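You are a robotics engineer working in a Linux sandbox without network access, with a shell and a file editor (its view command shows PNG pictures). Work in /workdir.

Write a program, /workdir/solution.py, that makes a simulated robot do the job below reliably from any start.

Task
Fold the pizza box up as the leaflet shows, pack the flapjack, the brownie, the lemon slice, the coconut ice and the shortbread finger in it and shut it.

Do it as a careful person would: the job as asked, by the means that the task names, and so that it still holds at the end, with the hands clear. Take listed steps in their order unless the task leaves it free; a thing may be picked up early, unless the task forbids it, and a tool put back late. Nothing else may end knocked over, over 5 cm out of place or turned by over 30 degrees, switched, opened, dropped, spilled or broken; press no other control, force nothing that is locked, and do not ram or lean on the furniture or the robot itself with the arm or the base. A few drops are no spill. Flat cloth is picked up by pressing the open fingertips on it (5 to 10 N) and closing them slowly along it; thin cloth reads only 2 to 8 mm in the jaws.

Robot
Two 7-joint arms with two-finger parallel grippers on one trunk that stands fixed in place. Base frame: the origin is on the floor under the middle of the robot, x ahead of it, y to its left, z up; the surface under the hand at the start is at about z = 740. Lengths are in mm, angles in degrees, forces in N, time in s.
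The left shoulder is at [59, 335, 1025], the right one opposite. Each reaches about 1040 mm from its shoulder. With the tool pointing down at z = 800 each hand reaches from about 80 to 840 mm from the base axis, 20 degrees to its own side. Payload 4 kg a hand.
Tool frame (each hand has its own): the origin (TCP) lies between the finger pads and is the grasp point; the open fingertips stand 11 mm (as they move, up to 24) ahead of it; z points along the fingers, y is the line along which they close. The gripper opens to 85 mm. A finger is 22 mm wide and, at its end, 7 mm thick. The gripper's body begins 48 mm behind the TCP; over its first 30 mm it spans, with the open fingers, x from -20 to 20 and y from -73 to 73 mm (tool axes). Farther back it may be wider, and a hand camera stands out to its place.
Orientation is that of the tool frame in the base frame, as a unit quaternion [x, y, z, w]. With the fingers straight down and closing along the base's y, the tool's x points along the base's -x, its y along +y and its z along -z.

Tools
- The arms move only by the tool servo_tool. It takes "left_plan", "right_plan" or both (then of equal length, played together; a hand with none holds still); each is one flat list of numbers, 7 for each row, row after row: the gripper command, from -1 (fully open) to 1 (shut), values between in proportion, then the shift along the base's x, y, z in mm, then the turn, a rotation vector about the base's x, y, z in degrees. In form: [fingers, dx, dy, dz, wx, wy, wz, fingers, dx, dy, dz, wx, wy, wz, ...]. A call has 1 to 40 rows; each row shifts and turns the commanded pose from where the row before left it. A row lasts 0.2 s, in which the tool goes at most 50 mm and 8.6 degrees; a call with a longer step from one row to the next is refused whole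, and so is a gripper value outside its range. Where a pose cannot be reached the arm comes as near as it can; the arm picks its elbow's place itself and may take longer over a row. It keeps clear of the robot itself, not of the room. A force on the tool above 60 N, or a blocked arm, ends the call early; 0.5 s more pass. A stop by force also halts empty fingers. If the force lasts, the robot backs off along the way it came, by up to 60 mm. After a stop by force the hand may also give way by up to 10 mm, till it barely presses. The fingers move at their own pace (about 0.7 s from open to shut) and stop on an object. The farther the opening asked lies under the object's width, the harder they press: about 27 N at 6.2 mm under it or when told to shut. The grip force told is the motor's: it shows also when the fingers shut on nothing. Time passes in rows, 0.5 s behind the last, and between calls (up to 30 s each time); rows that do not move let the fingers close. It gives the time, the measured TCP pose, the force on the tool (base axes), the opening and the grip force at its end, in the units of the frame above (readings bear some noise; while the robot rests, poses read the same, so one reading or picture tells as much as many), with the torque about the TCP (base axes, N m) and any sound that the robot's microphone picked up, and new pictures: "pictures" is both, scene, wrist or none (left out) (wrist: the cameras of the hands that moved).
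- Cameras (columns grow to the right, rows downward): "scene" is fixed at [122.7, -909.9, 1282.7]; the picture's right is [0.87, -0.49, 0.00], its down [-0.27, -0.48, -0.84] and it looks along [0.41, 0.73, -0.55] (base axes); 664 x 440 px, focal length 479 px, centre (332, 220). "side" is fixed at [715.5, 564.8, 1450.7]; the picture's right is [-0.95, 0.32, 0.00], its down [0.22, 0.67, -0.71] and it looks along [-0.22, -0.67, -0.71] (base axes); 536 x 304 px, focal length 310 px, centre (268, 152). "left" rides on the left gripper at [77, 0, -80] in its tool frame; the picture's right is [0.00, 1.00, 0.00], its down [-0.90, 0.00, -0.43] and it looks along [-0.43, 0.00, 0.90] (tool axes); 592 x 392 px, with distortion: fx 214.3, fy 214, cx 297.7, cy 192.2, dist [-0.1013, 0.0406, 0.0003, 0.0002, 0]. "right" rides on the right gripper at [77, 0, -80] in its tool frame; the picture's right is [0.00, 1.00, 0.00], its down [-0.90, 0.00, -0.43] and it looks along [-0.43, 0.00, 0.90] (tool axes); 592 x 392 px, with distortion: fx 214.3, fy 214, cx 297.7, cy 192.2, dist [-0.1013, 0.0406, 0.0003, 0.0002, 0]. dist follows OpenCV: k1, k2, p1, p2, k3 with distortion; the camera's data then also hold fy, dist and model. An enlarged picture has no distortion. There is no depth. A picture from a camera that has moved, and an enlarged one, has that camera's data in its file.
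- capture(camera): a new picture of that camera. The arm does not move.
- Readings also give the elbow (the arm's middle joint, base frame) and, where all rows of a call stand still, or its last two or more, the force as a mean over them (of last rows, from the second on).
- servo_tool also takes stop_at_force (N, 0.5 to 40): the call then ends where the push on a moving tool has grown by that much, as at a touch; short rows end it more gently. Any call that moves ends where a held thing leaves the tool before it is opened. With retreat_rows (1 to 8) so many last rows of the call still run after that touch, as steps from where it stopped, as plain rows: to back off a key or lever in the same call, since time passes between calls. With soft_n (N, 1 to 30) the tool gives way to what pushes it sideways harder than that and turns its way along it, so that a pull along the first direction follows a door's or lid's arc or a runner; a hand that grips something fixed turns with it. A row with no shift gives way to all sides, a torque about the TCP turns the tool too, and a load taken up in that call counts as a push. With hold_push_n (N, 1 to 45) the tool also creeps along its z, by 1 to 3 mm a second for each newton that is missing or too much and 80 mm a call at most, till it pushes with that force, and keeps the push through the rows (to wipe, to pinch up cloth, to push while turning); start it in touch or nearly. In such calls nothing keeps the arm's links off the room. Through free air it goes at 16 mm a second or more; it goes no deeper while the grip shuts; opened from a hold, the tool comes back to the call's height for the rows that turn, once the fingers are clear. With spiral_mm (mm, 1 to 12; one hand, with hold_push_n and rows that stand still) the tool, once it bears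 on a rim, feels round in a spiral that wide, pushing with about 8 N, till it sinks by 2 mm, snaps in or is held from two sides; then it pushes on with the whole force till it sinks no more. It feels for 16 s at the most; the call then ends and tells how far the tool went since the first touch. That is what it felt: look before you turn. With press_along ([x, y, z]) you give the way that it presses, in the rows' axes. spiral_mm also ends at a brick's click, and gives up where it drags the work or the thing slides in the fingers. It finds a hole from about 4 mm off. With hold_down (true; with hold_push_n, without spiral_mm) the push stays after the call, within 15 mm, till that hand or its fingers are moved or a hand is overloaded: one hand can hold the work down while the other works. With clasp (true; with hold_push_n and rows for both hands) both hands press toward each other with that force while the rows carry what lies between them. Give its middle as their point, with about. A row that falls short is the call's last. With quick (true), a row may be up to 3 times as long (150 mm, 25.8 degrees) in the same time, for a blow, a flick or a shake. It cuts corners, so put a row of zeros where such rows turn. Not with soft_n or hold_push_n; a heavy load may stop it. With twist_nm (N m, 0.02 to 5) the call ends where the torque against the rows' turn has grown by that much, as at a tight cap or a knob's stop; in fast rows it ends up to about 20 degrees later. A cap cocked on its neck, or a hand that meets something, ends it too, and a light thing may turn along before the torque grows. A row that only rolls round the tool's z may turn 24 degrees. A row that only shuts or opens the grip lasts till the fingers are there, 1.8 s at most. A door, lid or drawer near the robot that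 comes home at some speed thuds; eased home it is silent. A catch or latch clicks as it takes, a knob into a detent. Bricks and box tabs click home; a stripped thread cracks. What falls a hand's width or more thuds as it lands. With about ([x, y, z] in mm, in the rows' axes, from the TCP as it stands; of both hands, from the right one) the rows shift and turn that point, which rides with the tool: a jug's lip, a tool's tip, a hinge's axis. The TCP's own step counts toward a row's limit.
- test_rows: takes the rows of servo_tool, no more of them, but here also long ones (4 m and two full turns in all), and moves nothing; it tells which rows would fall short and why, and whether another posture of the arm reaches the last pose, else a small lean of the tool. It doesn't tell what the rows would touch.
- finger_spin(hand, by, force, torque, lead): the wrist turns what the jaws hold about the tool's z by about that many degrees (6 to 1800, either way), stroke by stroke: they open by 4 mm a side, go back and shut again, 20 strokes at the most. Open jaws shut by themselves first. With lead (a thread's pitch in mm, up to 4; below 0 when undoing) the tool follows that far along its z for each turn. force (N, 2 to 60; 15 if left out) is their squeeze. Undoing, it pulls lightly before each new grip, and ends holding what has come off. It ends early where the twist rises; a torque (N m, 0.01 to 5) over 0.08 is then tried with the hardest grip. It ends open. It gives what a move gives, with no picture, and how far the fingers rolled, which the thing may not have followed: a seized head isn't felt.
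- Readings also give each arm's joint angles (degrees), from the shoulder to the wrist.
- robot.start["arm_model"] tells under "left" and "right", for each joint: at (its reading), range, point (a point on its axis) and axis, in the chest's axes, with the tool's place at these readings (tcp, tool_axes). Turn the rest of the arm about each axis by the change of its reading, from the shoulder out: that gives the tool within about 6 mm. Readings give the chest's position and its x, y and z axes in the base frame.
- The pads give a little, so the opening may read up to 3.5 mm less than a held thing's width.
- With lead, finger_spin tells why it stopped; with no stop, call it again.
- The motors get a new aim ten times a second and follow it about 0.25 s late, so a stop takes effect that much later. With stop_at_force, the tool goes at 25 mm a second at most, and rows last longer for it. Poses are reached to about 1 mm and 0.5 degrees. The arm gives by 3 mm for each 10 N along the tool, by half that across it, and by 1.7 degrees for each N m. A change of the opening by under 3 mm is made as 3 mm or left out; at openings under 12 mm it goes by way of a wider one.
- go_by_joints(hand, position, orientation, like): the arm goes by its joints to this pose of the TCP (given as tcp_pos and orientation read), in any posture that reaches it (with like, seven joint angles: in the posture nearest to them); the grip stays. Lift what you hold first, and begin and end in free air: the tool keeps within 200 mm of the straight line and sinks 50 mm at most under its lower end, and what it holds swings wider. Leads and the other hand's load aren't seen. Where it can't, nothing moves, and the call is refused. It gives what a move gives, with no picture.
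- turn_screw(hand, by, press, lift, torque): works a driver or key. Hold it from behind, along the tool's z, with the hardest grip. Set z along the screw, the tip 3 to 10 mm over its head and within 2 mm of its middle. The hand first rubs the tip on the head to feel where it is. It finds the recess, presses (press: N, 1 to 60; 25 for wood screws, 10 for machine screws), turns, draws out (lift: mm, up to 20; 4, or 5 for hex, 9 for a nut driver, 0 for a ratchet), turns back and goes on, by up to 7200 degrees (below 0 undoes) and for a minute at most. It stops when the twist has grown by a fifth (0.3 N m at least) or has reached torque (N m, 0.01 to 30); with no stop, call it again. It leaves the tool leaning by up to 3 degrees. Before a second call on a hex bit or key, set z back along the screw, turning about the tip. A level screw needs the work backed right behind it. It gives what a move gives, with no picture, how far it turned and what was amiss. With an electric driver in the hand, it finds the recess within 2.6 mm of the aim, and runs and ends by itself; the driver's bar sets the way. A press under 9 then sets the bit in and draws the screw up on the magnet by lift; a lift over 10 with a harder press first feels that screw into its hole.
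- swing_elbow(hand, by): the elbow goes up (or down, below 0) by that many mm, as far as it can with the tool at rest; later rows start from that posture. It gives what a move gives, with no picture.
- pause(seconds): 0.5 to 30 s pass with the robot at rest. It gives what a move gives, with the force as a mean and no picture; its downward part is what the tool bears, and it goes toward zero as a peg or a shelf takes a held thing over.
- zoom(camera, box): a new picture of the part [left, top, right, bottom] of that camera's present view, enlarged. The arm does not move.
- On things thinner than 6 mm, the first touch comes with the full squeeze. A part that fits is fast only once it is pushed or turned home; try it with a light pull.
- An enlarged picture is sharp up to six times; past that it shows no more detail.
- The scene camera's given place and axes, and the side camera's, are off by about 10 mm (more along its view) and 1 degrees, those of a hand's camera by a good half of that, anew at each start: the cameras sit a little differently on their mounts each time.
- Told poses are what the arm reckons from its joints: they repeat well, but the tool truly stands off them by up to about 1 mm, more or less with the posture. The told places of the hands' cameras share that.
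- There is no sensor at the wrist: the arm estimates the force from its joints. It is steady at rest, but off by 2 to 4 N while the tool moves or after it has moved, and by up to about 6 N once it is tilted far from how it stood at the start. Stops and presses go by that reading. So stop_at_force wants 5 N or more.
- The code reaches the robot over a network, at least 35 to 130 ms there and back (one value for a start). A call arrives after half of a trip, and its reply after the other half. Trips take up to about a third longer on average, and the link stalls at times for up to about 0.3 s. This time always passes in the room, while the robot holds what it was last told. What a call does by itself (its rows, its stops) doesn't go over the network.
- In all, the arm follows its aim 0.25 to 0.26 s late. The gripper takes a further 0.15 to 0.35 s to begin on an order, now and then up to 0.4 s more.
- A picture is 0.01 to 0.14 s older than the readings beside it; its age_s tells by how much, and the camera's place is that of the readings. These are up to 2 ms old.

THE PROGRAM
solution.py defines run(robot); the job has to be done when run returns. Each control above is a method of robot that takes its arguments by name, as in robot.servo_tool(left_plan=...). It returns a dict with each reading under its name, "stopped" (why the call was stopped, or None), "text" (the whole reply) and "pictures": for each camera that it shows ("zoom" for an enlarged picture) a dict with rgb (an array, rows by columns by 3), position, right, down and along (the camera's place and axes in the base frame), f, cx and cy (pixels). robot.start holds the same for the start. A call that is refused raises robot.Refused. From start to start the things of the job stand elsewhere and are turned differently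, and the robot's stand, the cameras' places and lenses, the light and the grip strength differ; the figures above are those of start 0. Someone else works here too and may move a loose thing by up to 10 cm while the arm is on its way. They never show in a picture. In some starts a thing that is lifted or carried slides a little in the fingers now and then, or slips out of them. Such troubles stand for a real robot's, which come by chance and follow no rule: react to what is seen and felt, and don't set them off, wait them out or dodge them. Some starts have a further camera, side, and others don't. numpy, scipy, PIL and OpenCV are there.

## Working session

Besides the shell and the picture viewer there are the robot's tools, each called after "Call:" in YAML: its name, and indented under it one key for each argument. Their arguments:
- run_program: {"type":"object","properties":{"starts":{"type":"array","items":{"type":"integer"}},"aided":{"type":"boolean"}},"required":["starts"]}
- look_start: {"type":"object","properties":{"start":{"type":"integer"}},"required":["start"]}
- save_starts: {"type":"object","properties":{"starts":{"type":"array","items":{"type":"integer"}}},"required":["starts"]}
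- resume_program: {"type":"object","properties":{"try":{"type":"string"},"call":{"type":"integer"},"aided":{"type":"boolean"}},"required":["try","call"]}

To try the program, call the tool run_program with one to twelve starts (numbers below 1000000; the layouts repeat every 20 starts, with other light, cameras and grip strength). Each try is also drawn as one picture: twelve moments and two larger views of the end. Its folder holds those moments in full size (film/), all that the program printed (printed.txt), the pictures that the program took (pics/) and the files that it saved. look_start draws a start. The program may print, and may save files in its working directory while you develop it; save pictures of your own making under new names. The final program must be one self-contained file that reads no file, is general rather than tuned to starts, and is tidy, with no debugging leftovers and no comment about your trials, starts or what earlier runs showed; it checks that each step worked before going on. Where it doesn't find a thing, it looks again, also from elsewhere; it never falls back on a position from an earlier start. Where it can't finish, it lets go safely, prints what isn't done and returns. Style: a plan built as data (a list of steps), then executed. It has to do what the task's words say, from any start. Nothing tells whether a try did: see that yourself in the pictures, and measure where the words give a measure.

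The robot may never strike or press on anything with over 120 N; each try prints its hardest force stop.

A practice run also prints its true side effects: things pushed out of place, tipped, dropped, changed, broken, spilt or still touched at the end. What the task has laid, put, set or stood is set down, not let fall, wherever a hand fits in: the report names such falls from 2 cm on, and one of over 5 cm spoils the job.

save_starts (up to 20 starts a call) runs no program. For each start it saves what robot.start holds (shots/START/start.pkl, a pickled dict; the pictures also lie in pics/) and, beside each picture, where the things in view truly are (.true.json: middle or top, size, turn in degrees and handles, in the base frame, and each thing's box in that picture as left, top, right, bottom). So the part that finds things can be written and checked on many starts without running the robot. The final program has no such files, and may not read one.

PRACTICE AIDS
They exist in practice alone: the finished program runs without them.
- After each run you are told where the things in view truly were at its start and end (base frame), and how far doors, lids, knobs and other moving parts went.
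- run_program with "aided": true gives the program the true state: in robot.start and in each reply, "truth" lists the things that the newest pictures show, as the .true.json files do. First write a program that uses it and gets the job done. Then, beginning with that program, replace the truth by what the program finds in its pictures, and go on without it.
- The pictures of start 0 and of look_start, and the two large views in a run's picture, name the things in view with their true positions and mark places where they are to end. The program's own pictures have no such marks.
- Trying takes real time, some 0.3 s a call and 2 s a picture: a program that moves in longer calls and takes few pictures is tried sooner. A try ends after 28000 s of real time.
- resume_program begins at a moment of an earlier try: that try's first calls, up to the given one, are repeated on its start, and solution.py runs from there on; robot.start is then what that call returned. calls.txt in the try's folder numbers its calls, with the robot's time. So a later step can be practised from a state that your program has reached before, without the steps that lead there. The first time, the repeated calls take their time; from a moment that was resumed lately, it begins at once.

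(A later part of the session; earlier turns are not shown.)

```bash
cd /workdir && cat src/g_pack.py src/h_plan.py src/e_job.py
```

```text
# ---------------------------------------------------------------------------------------------
# Packing
# ---------------------------------------------------------------------------------------------

GIVE = 3  # how much narrower than a cake the jaws are told to go: enough to carry it, too little to dent it
CARRY = 60  # how high over the base a cake is carried
PLAY = 14  # how much wider than a cake the jaws come down over it


def grasp_pose(cake, azimuth, lean, width, height=0.0):
    """Jaws round a cake with the camera towards `azimuth` and the wrist leaning away from it."""
    ahead = spin(azimuth)[:, 0]
    axes = tool_axes(lean * np.cross(ahead, UP), azimuth)
    tip = vec(cake.x, cake.y, cake.z + 2.5 + 11 * sin(lean) + height) + 7 * sin(lean) * ahead
    return Pose(tip - tip_length(width) * axes[:, 2], axes, width)


def choose_grasp(job, cake, lean, across_length):
    """The camera's azimuth and the width of the best grasp: in reach, with room for the fingers."""
    others = [cv2.convexHull(other.corners()[:, :2].astype(np.float32))
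              for other in job.cakes.values() if other.name != cake.name]
    choices = []
    for quarter in range(4):
        azimuth, width = cake.yaw + 90 * quarter, cake.size[1 - quarter % 2]
        pose = grasp_pose(cake, azimuth, lean, width)
        fingers = [vec(cake.x, cake.y, 0) + spin(azimuth) @ (x, side * (width / 2 + y), 0)
                   for x in (-11, 0, 11) for y in (0, PLAY / 2 + 7) for side in (-1, 1)]
        room = min([10, job.box.gap(fingers) + 10 * (job.box.gap([(cake.x, cake.y)]) < 0)] +
                   [-cv2.pointPolygonTest(hull, (x, y), True) for hull in others for x, y, _ in fingers])
        reach = np.linalg.norm(pose.place - WRIST_BACK * pose.axes[:, 2] - SHOULDERS["left"])
        strain = abs(reach - np.clip(reach, REACH[0] + 15, REACH[1])) + 0.02 * abs(job.left.roll(pose.place, pose.axes) - 290)
        misfit = abs(width - cake.size[0 if across_length else 1])
        if width + PLAY <= 85:
            choices.append((strain + 8 * max(3 - room, 0) - 0.2 * room + min(3 * misfit, 25), azimuth, width))
    return min(choices)[1:]


def is_gripping(hand):
    return bool(hand.read("grasp_force") >= 0.6)


def reach_cake(job, name, lean, across_length):
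    """Bring the open jaws down round a cake, once it has been seen under them. Returns the grasp."""
    hand = job.left
    for attempt in range(6):
        cake = job.cakes[name]
        azimuth, width = choose_grasp(job, cake, lean, across_length)
        job.travel(hand, replace(grasp_pose(cake, azimuth, lean, width, 75), width=width + PLAY), over_lid=False)
        if spot_cake(job, name):
            azimuth += job.cakes[name].yaw - cake.yaw
            down = replace(grasp_pose(job.cakes[name], azimuth, lean, width), width=width + PLAY)
            hand.move(down.shifted(35 * UP).slow(2), down.slow(3))
            return azimuth, width
        if job.cakes[name] is cake or attempt % 2:
            count_cakes(job)
    raise Failed(f"the {name} does not stay in its place")


def pack(job, name, slot, azimuth, lean, across_length=False):
    """Carry a cake to its slot in the box and set it down there."""
    hand, box = job.left, job.box
    grasp, width = reach_cake(job, name, lean, across_length)
    hand.grip(width - GIVE, rows=5)
    cake, held = job.cakes[name], is_gripping(hand)

    def in_slot():
        x, y, z = box.point(*slot, CARD)
        return replace(cake, x=x, y=y, z=z, yaw=cake.yaw + box.yaw + azimuth - grasp)

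    def over_slot(height):
        return replace(grasp_pose(in_slot(), box.yaw + azimuth, lean, width, height), width=hand.width)

    for _ in range(3 if held else 0):
        hand.travel(over_slot(CARRY), over_slot(CARRY).place[2] - TABLE)
        job.glance()
        held = is_gripping(hand)
        if not held or np.linalg.norm(over_slot(CARRY).place - hand.place) < 8:
            break
    if held:
        hand.move(over_slot(CARRY))
        held = is_gripping(hand)
    if held:
        hand.move(over_slot(16).slow(2))
        held = is_gripping(hand)
    if held:
        hand.move(over_slot(0.7).slow(3))
        job.cakes[name] = in_slot()
    hand.grip(width + 8)
    hand.move(Pose(vec(*hand.place[:2], TABLE + 105), rows=2))
    if not (held and spot_cake(job, name)):
        count_cakes(job)
    return bool(held and job.is_packed(job.cakes[name]))


# ---------------------------------------------------------------------------------------------
# The plan
# ---------------------------------------------------------------------------------------------

@dataclass(frozen=True)
class Step:
    """An action done under a hold. It has worked if it doesn't say otherwise and the creases in
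    `angles` are then seen within their bounds."""
    name: str
    action: Callable
    arguments: tuple = ()
    hold: Hold = None
    angles: dict = field(default_factory=dict)
    tries: int = 3


def at_least(angle, *names):
    return {name: (angle, 180) for name in names}


SIDE_OUT = Site(105, -290, least_x=337, play=4)
FRONT_OUT = Site(48, -285, spread=0.55)
TO_PACK = Site(100, -200, least_x=435, room=45, play=10)
TO_SHUT = Site(120, -120, least_x=455, play=14, yaw=165)

PLAN = [
    Step("find the blank", find_blank, tries=1),
    Step("measure the cameras and the table's edge", calibrate),
    Step("find the cakes", count_cakes),
    Step("bring the blank to the edge", drag, (SIDE_OUT,), tries=6),
    Step("raise the right side", fold_flap, ("right side", 100, 0.5), BY_RIGHT, at_least(35, "right side")),
    Step("break the far creases", break_far_creases, (), ON_FAR_CORNER, at_least(12, "left side", "left lid wing")),
    Step("set the right side upright", fold_flap, ("right side", 150, 10), BY_RIGHT, at_least(81, "right side")),
    Step("raise the left side", fold_flap, ("left side", 100, 0.5), BY_LEFT, at_least(35, "left side")),
    Step("set the left side upright", fold_flap, ("left side", 150, 10), BY_LEFT, at_least(81, "left side")),
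    Step("fold the back ears in", fold_ears, ("back", 143, 3), BY_LEFT,
         at_least(65, "left back ear", "right back ear")),
    Step("fold the front ears in", fold_ears, ("front", 143, 3), BY_RIGHT,
         at_least(70, "left front ear", "right front ear")),
    Step("bring the front panels over the edge", drag, (FRONT_OUT,), tries=6),
    Step("raise the front wall", raise_front_wall, (), BY_RIGHT, at_least(25, "front wall")),
    Step("roll the inner wall down and lock it", roll_inner_wall, (), BY_RIGHT, at_least(80, "front wall"), tries=4),
    Step("bring the lid's wing over the edge", slide, (FRONT_OUT,)),
    Step("press the back ears home", fold_ears, ("back", 160, 6), BY_LEFT,
         at_least(85, "left back ear", "right back ear")),
    Step("raise the back wall", raise_back_wall, (), BY_LEFT, at_least(12, "back wall")),
    Step("fold the left wing", fold_flap, ("left lid wing", 110, 1), ON_LID, at_least(42, "left lid wing")),
    Step("fold the right wing", fold_flap, ("right lid wing", 110, 1), ON_LID, at_least(42, "right lid wing")),
    Step("raise the lid's flap", fold_flap, ("lid flap", 100, 0.5), ON_LID, at_least(35, "lid flap")),
    Step("fold the lid's flap over", fold_flap, ("lid flap", 174, 10), ON_LID, at_least(92, "lid flap")),
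    Step("slide the box back onto the table", slide, (TO_PACK,)),
    Step("pack the flapjack", pack, ("flapjack", (-36, 42), 90, 20), tries=5),
    Step("pack the brownie", pack, ("brownie", (36, 54), 90, 20), tries=5),
    Step("pack the lemon slice", pack, ("lemon slice", (-36, -34), 90, 10), tries=5),
    Step("pack the coconut ice", pack, ("coconut ice", (36, -52), 90, 10, True), tries=5),
    Step("pack the shortbread finger", pack, ("shortbread finger", (36, -1), 180, 15), tries=5),
    Step("bring the box between the hands", slide, (TO_SHUT,)),
    Step("shut the lid", shut_lid, (), ON_FRONT_WALL, {"back wall": (80, 100), "lid": (82, 100)}),
]


def perform(job, step):
    reason = "it did not come out right"
    for _ in range(step.tries):
        try:
            job.take_hold(step.hold)
            worked = step.action(job, *step.arguments) is not False
            if step.angles:
                job.look()
        except Failed as trouble:
            worked, reason = False, str(trouble)
            job.withdraw()
            job.box.doubts.update(dict.fromkeys(step.angles, 30))
            job.look()
        if worked and all(low <= job.box.angles[name] <= high for name, (low, high) in step.angles.items()):
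            return
    raise Failed(reason)


def run(robot):
    job = Job(robot)
    for index, step in enumerate(PLAN):
        try:
            perform(job, step)
        except (Failed, robot.Refused) as trouble:
            print(f"Could not {step.name}: {trouble}.")
            print("Not done:", "; ".join(later.name for later in PLAN[index:]))
            job.withdraw()
            return
    print("The box is folded, packed and shut.")


# ---------------------------------------------------------------------------------------------
# The work place
# ---------------------------------------------------------------------------------------------

@dataclass(frozen=True)
class Hold:
    """One hand pressing on a point of the box. `tool` is as for `leaning`, in the box frame."""
    hand: str
    point: tuple
    tool: tuple
    width: float
    force: float

    def way_up(self, axes):
        """The way to come and go: along the fingers where they lean over the tray, else straight."""
        return -axes[:, 2] / -axes[2, 2] if self.tool[1] < -0.8 else UP

    def pose(self, job, height):
        pose = job.box.tip(self.point, leaning(*self.tool), self.width)
        if self.width == 0:
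            pose = job.hands[self.hand].within_reach(pose)
        return pose.shifted(tip_drop(pose.axes, self.width) * UP + height * self.way_up(pose.axes))


@dataclass(frozen=True)
class Site:
    """A place for the box. At a `yaw` of 180 its right side lies along the table's edge.

    Its middle is `inset` in from the edge, but `least_x` from the robot, and `room` from the cakes.
    The nearer the edge, the farther (by `spread`) it lies out past the right shoulder."""
    inset: float
    y: float
    least_x: float = 0
    spread: float = 0
    room: float = 15
    play: float = 5
    yaw: float = 180


class Job:
    """The two hands and what is known of the things on the table."""

    def __init__(self, robot):
        self.robot = robot
        self.hands = {name: Hand(robot, name) for name in SHOULDERS}
        self.left, self.right = self.hands["left"], self.hands["right"]
        self.eyes = {hand: Eye(robot, hand) for hand in self.hands.values()}
        self.box = self.edge = self.hold = None
        self.cakes = {}

    def travel(self, hand, pose, over_lid=True):
        """Go to a pose over the top of the box, or only of its tray."""
        hand.travel(pose, max(self.box.top() + 60, 115) if over_lid else 100)

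    def lookout(self, hand, shift=(0, 0, 0)):
        """The pose from which a hand sees its half of the box."""
        if hand is self.left:
            point, lean = vec(17, -150, 250), -0.25
        else:
            point, lean = vec(17, 290 if self.hold is ON_LID else 170, 250), 0.25
        point[2] = max(point[2], self.box.top() + 50)
        return hand.within_reach(self.box.tip(point + shift, leaning(0, lean, 180), 85))

    def free_hands(self):
        return [hand for hand in self.hands.values() if not hand.holding]

    def views(self):
        return [self.eyes[hand].view() for hand in self.free_hands()]

    def glance(self):
        """Locate the box from where the free hands are. Tells whether it was seen."""
        return locate_box(self.box, self.views())

    def go_to(self, poses):
        """Take hands to their poses, first the one that makes room for the other."""
        for hand in sorted(poses, key=lambda hand: (hand.place[1] - poses[hand].place[1]) * SHOULDERS[hand.name][1]):
            self.travel(hand, poses[hand])

    def look(self):
        """Locate the box from the lookouts, or failing that from around them."""
        for shift in ((0, 0, 0), (-40, 0, 40), (50, 0, 60)):
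            self.go_to({hand: self.lookout(hand, shift) for hand in self.free_hands()})
            if self.glance():
                return
        raise Failed("the box is not to be seen")

    def approach(self, *holds):
        """Bring hands down to their holds, looking on the way whether the box is still there."""
        for attempt in range(5):
            hovering = [hold.pose(self, 85) for hold in holds]
            self.go_to({self.hands[hold.hand]: pose for hold, pose in zip(holds, hovering)})
            if not self.glance() and attempt % 2 == 0:
                self.look()
            elif all(np.linalg.norm(hold.pose(self, 85).place - pose.place) < 10 for hold, pose in zip(holds, hovering)):
                move_hands({self.hands[hold.hand]: [hold.pose(self, 22).slow(3), hold.pose(self, 2).slow(3)]
                            for hold in holds})
                return
        raise Failed("the box does not stay in its place")

    def take_hold(self, hold):
        """Change to this hold on the box, or to none."""
        if self.hold and hold is not self.hold:
            self.release()
            self.look()
        if hold and hold is not self.hold:
            self.approach(hold)
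            self.hold = hold
            self.hands[hold.hand].press(hold.force)
            if hold is ON_LID:
                self.box.rock("back wall", "base")
                self.look()

    def release(self):
        hand = self.hands[self.hold.hand]
        hand.let_go(70 * self.hold.way_up(hand.axes))
        if self.hold is ON_LID:
            self.box.rock("base", "back wall")
        self.hold = None

    def past_edge(self, y):
        """The x in the box frame at which a finger, at this y, hangs just clear of the table's edge."""
        return self.edge.inset(self.box.point(0, y, 0)) + 25

    def box_at(self, site):
        """The box as it would stand at a site, or as near to the right of it as the cakes allow."""
        cakes = [cake.corners()[:4] for cake in self.cakes.values() if not self.is_packed(cake)]
        wanted = site.y + site.spread * (self.edge.x - 320)
        for y in np.arange(wanted, wanted - 150, -10):
            x = max(self.edge.x + self.edge.slope * y + site.inset, site.least_x)
            goal = replace(self.box, x=x, y=y, yaw=site.yaw - bearing((1, self.edge.slope)))
            on_the_way = [self.box.between(goal, share) for share in np.linspace(0.1, 1, 10)]
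            if all(goal.gap(cake) >= site.room and box.gap(cake) >= min(12, self.box.gap(cake) - 1)
                   for cake in cakes for box in on_the_way):
                return goal
        raise Failed("the cakes leave no room for the box")

    def is_packed(self, cake):
        corners = np.array([self.box.local(corner) for corner in cake.corners()])
        return bool(np.all(np.abs(corners[:, :2] - (0, 2)) < 80))

    def withdraw(self):
        """Let go of everything and lift the hands clear. A hand that the other one hinders gets a second turn."""
        for hand in 2 * sorted(self.hands.values(), key=lambda hand: hand.holding):
            try:
                if self.hold and self.hold.hand == hand.name:
                    self.release()
                hand.let_go()
                hand.sync()
                if hand.place[2] < TABLE + 270:
                    hand.move(Pose(vec(*hand.place[:2], TABLE + 290)))
            except (Failed, self.robot.Refused) as trouble:
                print(f"The {hand.name} hand could not withdraw: {trouble}.")
```

```bash
cd /workdir && cat src/d_survey.py src/f_fold.py
```

```text
# ---------------------------------------------------------------------------------------------
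# Finding things
# ---------------------------------------------------------------------------------------------

POSTURE = vec(-15, 28, -45, 85, 20, 75, 55)  # joint angles from which either arm reaches all over the box


def find_blank(job):
    """Bring both arms into their working posture, high over the table, and look for the blank."""
    for x, y, z in ((0, 0, 0), (-40, -60, 50), (40, 60, 50)):
        for hand, place, azimuth in ((job.left, (470, 60, 1030), 270), (job.right, (450, -330, 1030), 90)):
            hand.go_by_joints(vec(x, y, z) + place, leaning(0, 0, azimuth), POSTURE)
        views, job.box = job.views(), Box(460, -220, 175)
        search_box(job.box, views, 200, 50)
        if fit_box(replace(job.box), views, list(job.eyes.values()), (12, 9, 6, 4))[0] > 80:
            return True
    return False


def calibrate(job):
    """Work out from the flat blank, seen two ways round, how the cameras truly sit. Then find the table's edge."""
    box, views = job.box, []
    across = {hand: hand.within_reach(box.tip((0, y, 230), leaning(0, y / 1500, azimuth), 85))
              for hand, y, azimuth in ((job.left, -150, 90), (job.right, 170, 270))}
    for poses in (across, {hand: job.lookout(hand) for hand in across}):
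        job.go_to(poses)
        views += job.views()
    search_box(box, views[2:], 130, 35)
    count, share = fit_box(box, views, list(job.eyes.values()), (12, 9, 9, 6, 4, 3, 3))
    job.edge = locate_edge(views, box.y)
    return bool(count > 400 and share > 0.92)


def count_cakes(job):
    """Look over the left part of the table, from ever more places, until all the cakes are found."""
    hand, views = job.left, []
    for inset, y, azimuth in ((190, job.box.y + 160, 360), (170, 40, 270), (190, 90, 360), (100, 120, 300), (260, -20, 320)):
        job.travel(hand, hand.within_reach(Pose(vec(job.edge.x + inset, y, 1020), leaning(0, 0, azimuth), 85)))
        views.append(job.eyes[hand].view())
        if len(views) > 2 and len(cakes := find_cakes(views, job.edge)) == len(SIZES):
            job.cakes = cakes
            return
    raise Failed("not all of the cakes are to be seen")


def spot_cake(job, name):
    """Find a cake near where it should be, from where the left hand is. Tells whether it was there."""
    cake = job.cakes[name]
    cake.z = TABLE + CARD * (job.box.gap([(cake.x, cake.y)]) < 0)
    seen, misfit = fit_cake(cake, [job.eyes[job.left].view()], 20, 20)
    if misfit > WORST_MISFIT:
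        return False
    job.cakes[name] = seen
    return bool(np.hypot(seen.x - cake.x, seen.y - cake.y) < 12 and abs(wrap(seen.yaw - cake.yaw)) < 12)


# ---------------------------------------------------------------------------------------------
# Folding. A crease springs back to about half of its bend, and to a little more if it is held.
# ---------------------------------------------------------------------------------------------

WINGS_IN = 145  # the lid's angle to the table from which the sides hold its wings

BY_RIGHT = Hold("right", (-10, 45, CARD), (0, 0.3, 270), 60, 32)
BY_LEFT = Hold("left", (0, -45, CARD), (0, -0.25, 90), 56, 32)
ON_FAR_CORNER = Hold("right", (-111, 130, CARD), (-0.1, 0, 180), 76, 32)
ON_LID = Hold("left", (-5, 215, CARD), (0, -0.9, 90), 36, 30)
ON_FRONT_WALL = Hold("left", (0, -97, 52), (0, -0.6, 90), 0, 12)
ROUND_FRONT_WALL = Hold("left", (0, -93, 34), (0, 0, 180), 40, 0)


@dataclass(frozen=True)
class Push:
    """The hand that pushes a flap up, the point of the crease where it does so, and how it leans."""
    hand: str
    crease: tuple
    length: float
    tool: tuple

    def axes(self, job, outward):
        """The tool's axes in the box frame, such that the hand can get to the flap's edge."""
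        rim = vec(*self.crease, 0) + self.length * vec(*outward, 0)
        return spin(-job.box.yaw) @ job.hands[self.hand].within_reach(job.box.tip(rim, leaning(*self.tool))).axes


PUSHES = {
    "right side": Push("left", (SIDE_X, -55), WALL, (0.4, -0.3, 90)),
    "left side": Push("right", (-SIDE_X, 55), WALL, (-0.5, 0.2, 330)),
    "right lid wing": Push("right", (WING_X, 275), WING, (0.4, 0.5, 270)),
    "left lid wing": Push("right", (-WING_X, 270), WING, (-0.5, 0.2, 270)),
    "lid flap": Push("right", (70, FLAP_Y), FLAP, (0, 0.6, 180)),
}


def is_at(box, goal, play):
    off = goal.local(box.point(0, 0, 0))
    return bool(abs(off[0]) < play and abs(off[1]) < 3 * play and abs(wrap(goal.yaw - box.yaw)) < play / 3)


def over_edge(path, outward):
    """This path, which starts under an overhanging flap, with the way down past the flap's edge."""
    x, y, _ = path[0].place + tip_length(0) * path[0].axes[:, 2]
    cramped = x < PLATFORM[0] and y > PLATFORM[1]
    if cramped:
        path = [pose.shifted(pose.axes[:, 2] * min((TABLE - 12 - pose.place[2]) / pose.axes[2, 2] - tip_length(0), 0))
                for pose in path]
    beside = path[0].shifted(outward * (11 if cramped else 17))
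    return [beside.shifted(-30 * beside.axes[:, 2]), beside.slow(2), *path]


def drag(job, site):
    """Drag the open blank to a site, with one finger pressing on its base and one on its lid."""
    box, goal = job.box, job.box_at(site)
    if is_at(box, goal, site.play):
        return True
    on_lid = next((y for y in (270, 230, 190) if job.edge.inset(box.point(0, y, 0)) > 30), 150)
    job.approach(Hold("left", (0, -30, CARD), (0, -0.2, 180), 0, 10),
                 Hold("right", (0, on_lid, CARD), (0, 0.2, 180), 0, 10))
    pushing = dict(hold_push_n=10, hold_down=True, press_along=[0, 0, -1])
    move_hands({hand: [Pose(rows=4)] for hand in job.free_hands()}, **pushing)
    # The fingers slip a little, and the arms' give is taken out by a last run along the edge.
    end = box.between(goal, 1.08)
    stages = [box.between(replace(end, y=end.y - 30), share) for share in np.linspace(0.25, 1, 4)] + [replace(end, y=end.y + 6)]
    paths = {}
    for hand in job.free_hands():
        hand.holding, tip = True, hand.place + tip_length(0) * hand.axes[:, 2]
        paths[hand] = [Pose(hand.place + stage.point(*box.local(tip)) - tip) for stage in stages]
    move_hands(paths, step=25, **pushing)
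    for hand in paths:
        hand.let_go(70 * UP)
    box.x, box.y, box.yaw = goal.x, goal.y, goal.yaw
    job.look()
    return is_at(box, goal, 1.3 * site.play)


def slide(job, site):
    """Slide the locked tray to a site by its front wall."""
    box, goal, hand = job.box, job.box_at(site), job.left
    if is_at(box, goal, site.play):
        return True
    job.approach(ROUND_FRONT_WALL)
    hand.grip(0, rows=5)
    grip = box.local(hand.place), spin(-box.yaw) @ hand.axes
    hand.move(Pose(goal.point(*grip[0]), spin(goal.yaw) @ grip[1]), step=25)
    hand.grip(ROUND_FRONT_WALL.width)
    hand.move(Pose(hand.place + 70 * UP))
    box.x, box.y, box.yaw = goal.x, goal.y, goal.yaw
    job.look()
    return is_at(box, goal, 1.3 * site.play)


def break_far_creases(job):
    """Tip the blank up by its raised side, against its held far flaps, so that these come to stand off the table."""
    box, hand, tool = job.box, job.left, leaning(0, -0.3, 90)

    def jaws(tipped, width=0, out=0, rows=1):
        return box.tip((2 * SIDE_X * cos(tipped) - SIDE_X + out, -10, 24 + 2 * SIDE_X * sin(tipped)), tool, width, rows)

    job.travel(hand, jaws(0, 66, WALL / 2 * cos(box.angles["right side"])))
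    hand.move(jaws(0, rows=6), Pose(rows=3))
    hand.move(*map(jaws, steps(0, 62, 6)), Pose(rows=10), *map(jaws, steps(62, 26, 6)))
    hand.move(jaws(24, 66, 8, rows=5), Pose(rows=2))
    hand.move(Pose(hand.place + box.vector(10, -20, 60)))
    job.release()
    box.expect("right side", box.angles["right side"], 15)
    box.expect("left side", 22, 10)
    box.expect("left lid wing", 20, 10)


def fold_flap(job, name, peak, seconds):
    """Get a finger behind a flap, push it over to `peak` and hold it there."""
    box, push = job.box, PUSHES[name]
    if name == "lid flap":
        push = replace(push, crease=(np.clip(job.past_edge(FLAP_Y + FLAP), 66, 78), FLAP_Y))
    hand, outward = job.hands[push.hand], PANELS[name].outward
    tool = push.axes(job, outward)

    def swing(angles, bite):
        return box.swing((*push.crease, HINGE), outward, push.length, tool, angles, bite)

    rest = box.angles[name]
    over_the_edge = not name.startswith("left")
    start = max(rest - 20, -6 if over_the_edge else 22)
    path = swing(steps(start, peak), 0.4 * push.length if rest < 35 else 0.27 * push.length)
    path = path if over_the_edge else above_table(path)
    away = box.vector(*outward, 0)
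    first, *way = over_edge(path, away) if over_the_edge and rest < 35 else [path[0].shifted(18 * away), *path]
    job.travel(hand, first)
    hand.move(*way, path[-1].shifted(-6 * UP if name.endswith("side") and peak > 140 else 0).slow(2))
    job.robot.pause(seconds=seconds)
    rest = max(rest, (0.5 if seconds < 5 else 0.59) * peak)
    back = swing(steps(peak, max(rest - 25, 50)), 0.27 * push.length)
    hand.move(*back, back[-1].shifted(15 * away + 60 * UP))
    box.expect(name, rest, 15)


def fold_ears(job, end, peak, seconds):
    """Sweep the two ears at one end of the sides inwards."""
    box = job.box
    hand, tool = (job.right, leaning(0, 0.3, 270)) if end == "back" else (job.left, leaning(0, -0.2, 120))
    for side in ("left", "right"):
        name, stand = f"{side} {end} ear", box.angles[f"{side} side"]
        across, straight = vec(*PANELS[f"{side} side"].outward, 0), vec(*PANELS[name].outward, 0)
        inward = UP * cos(stand) - across * sin(stand)
        crease = SIDE_X * across + EAR_Y * straight + 22 * (across * cos(stand) + UP * sin(stand))
        again = box.angles[name] > 45
        path = []
        for angle in steps(55, peak, 14) if again else [-60, *steps(-30, peak, 14)]:
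            point = crease + 40 * (straight * cos(angle) + inward * sin(angle))
            point += 11 * (straight * sin(angle) - inward * cos(angle))
            path.append(hand.within_reach(box.tip((*point[:2], 20 if again else 15), tool)))
        job.travel(hand, path[0])
        hand.move(*path, path[-1].slow(5 * seconds))
        hand.move(*path[:-7:-1], path[-6].shifted(70 * UP))
        box.expect(name, 0.58 * peak, 15)


def raise_front_wall(job):
    """Lift the front panels where they overhang the table, and push them over towards the base."""
    box, tool = job.box, leaning(0, -0.6, 180)
    lift = box.swing((job.past_edge(-190), -WALL_Y, HINGE), (0, -1), 101, tool, [-3, *steps(0, 56, 7)], 20)
    push = [box.tip(point, tool, rows=2) for point in (
        (72, -130, 66), (71, -112, 80), (70, -98, 86), (70, -80, 84), (70, -66, 72), (70, -61, 60))]
    job.travel(job.left, lift[0].shifted(box.vector(0, -20, 0)))
    job.left.move(*lift, *push, push[-1].slow(2))
    job.left.move(push[4], push[3], box.tip((70, -110, 88), tool, rows=2), box.tip((70, -160, 85), tool, rows=2))
    box.expect("front wall", 45, 15)
    box.expect("wall top", 35, 25)
    box.expect("inner wall", 20, 20)


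def roll_inner_wall(job):
    """Roll the inner wall down with open jaws astride the wall, then press its tabs into their slots.

    The outer finger props the front wall. The inner one stays close to the wall's top, so that the
    top crease bends first, and carries no load downwards while the tabs brush over the base."""
    box, hand = job.box, job.left

    def jaws(outer, inner, rows=3):
        outer, inner = vec(0, *outer), vec(0, *inner)
        _, ahead, up = inner - outer
        return box.tip((outer + inner) / 2, leaning(0, -up / ahead, 180), np.hypot(ahead, up), rows)

    if box.angles["front wall"] < 75:
        job.travel(hand, jaws((-190, 42), (-164, 73)))
        hand.move(jaws((-130, 42), (-104, 73)), jaws((-99, 40), (-73, 71)))
        for height, inner in ((22, (-73, 52)), (22, (-67, 44)), (21, (-68, 36)), (20, (-72, 30)), (18, (-76, 26)),
                              (12, (-70, 18)), (8, (-63, 10)), (9, (-73, 10)), (10, (-81, 11))):
            hand.move(jaws((-99, height), inner))
    else:
        job.travel(hand, jaws((-110, 12), (-70, 12)))
    pinch, tool = replace(jaws((-98, 12), (-88.5, 12), 6), width=0), leaning(0, -0.2, 180)
    replies = [hand.move(pinch, Pose(rows=10)), hand.move(Pose(width=40, rows=4)), hand.move(Pose(hand.place + 70 * UP))]
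    hand.move(box.tip((0, -93, 80), tool, rows=4), box.tip((0, -93, 56), tool, rows=2))
    replies.append(hand.press(18, rows=12))
    hand.let_go()
    locked = any("click" in reply["text"] for reply in replies)
    for name in ("front wall", "wall top", "inner wall", "left side", "right side", "left front ear", "right front ear"):
        box.expect(name, 90, 3 if locked else 15)
    return locked


def raise_back_wall(job):
    """Stand the back wall and the lid up by the wing that overhangs the table."""
    box = job.box
    path = box.swing((105, WALL_Y, HINGE), (0, 1), 218, leaning(0, 0.6, 180), [-2, *steps(0, 98, 6)], 22)
    job.travel(job.right, path[0].shifted(box.vector(0, 25, 0)))
    job.right.move(*path, path[-1].slow(5))
    job.right.move(*path[:3:-1], path[4].shifted(box.vector(0, 50, 0)))
    box.expect("back wall", 25, 15)
    box.expect("lid", 3, 8)


def astride_wing(box, side, angle, lid_x, wing_x, depth, off=0):
    """Open jaws with one finger on the lid's back and one on a wing's, for the lid at `angle` to the table.

    The hand stays nearly upright, so the finger on the wing is farther up the lid than the other.
    From WINGS_IN on, that finger stands off and the hand only follows the lid."""
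    def lid_axes(angle):
        return vec(0, cos(angle), sin(angle)), vec(0, sin(angle), -cos(angle))

    across, (along, back) = vec(*PANELS[f"{side} lid wing"].outward, 0), lid_axes(min(angle, WINGS_IN))
    wrist = unit(0.2 * across + vec(0, 0.1 if side == "left" else -0.15, 1))
    corners = 0, 0
    for _ in range(4):
        jaws = (wing_x - lid_x) * across - (depth + HINGE) * back + corners[0] - corners[1]
        skew = -(jaws @ wrist) / (along @ wrist)
        jaws += skew * along
        camera = unit(np.cross(wrist, jaws))
        camera *= np.sign(camera @ (across + back))
        corners = [-11 * camera * np.clip(5 * camera @ face, -1, 1) for face in (back, across)]
    jaws += 28 * unit(jaws) * (angle > WINGS_IN)
    along, back = lid_axes(angle)
    on_lid = vec(0, WALL_Y, WALL + 2) + (142 - skew) * along + lid_x * across + (HINGE + off) * back
    tool = np.column_stack([camera, np.cross(-wrist, camera), -wrist])
    return box.tip(on_lid - corners[0] + jaws / 2, tool, np.linalg.norm(jaws), 2)


def shut_lid(job):
    """Swing the lid over, and squeeze its wings in while they enter. Their spring then holds it shut."""
    box, left, right, tool = job.box, job.left, job.right, leaning(0, 0.7, 180)
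    lift = []
    for angle in steps(np.clip(box.angles["back wall"] + box.angles["lid"] - 18, 8, 104), 116, 6):
        wall = np.clip(angle - box.angles["lid"], 0, 90)
        crease = (-60, WALL_Y + WALL * cos(wall), HINGE + WALL * sin(wall))
        lift += above_table(box.swing(crease, (0, 1), FLAP_Y - LID_Y, tool, [angle], 25 if angle < 93 else 35))
    behind = lift[0].shifted(box.vector(0, 45, 0))
    job.travel(right, replace(behind, place=vec(*behind.place[:2], TABLE + 280)))
    right.set_elbow(-55)  # out of the way of the left wrist
    job.travel(right, behind)
    box.expect("back wall", 45, 30)
    box.expect("lid", 35, 30)
    right.move(*lift, astride_wing(box, "left", 116, 68, 104, 12))
    left.let_go(box.vector(0, -20, 45))
    job.hold = None
    beside = astride_wing(box, "right", 116, 68, 104, 12, off=35)
    left.move(box.tip((120, -130, 150), leaning(0.2, -0.5, 60)), beside.shifted(box.vector(70, -30, 20)), beside,
              astride_wing(box, "right", 116, 68, 104, 12))
    angles = *steps(117, WINGS_IN, 6), 146, 146, 153, 160, 167, 174, 181.5, 181.5
    sweep = [(116, 66, 96, 18), (116, 63, 88, 21), *((angle, 60, 83, 22) for angle in angles)]
    move_hands({left: [astride_wing(box, "right", *stage) for stage in sweep],
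                right: [astride_wing(box, "left", *stage) for stage in sweep]})
    move_hands({hand: [Pose(hand.place + 80 * UP)] for hand in (left, right)})
    job.robot.pause(seconds=3)
    box.expect("back wall", 90, 10)
    box.expect("lid", 90, 20)
    for name in ("left lid wing", "right lid wing", "lid flap"):
        box.expect(name, 90, 5)
```

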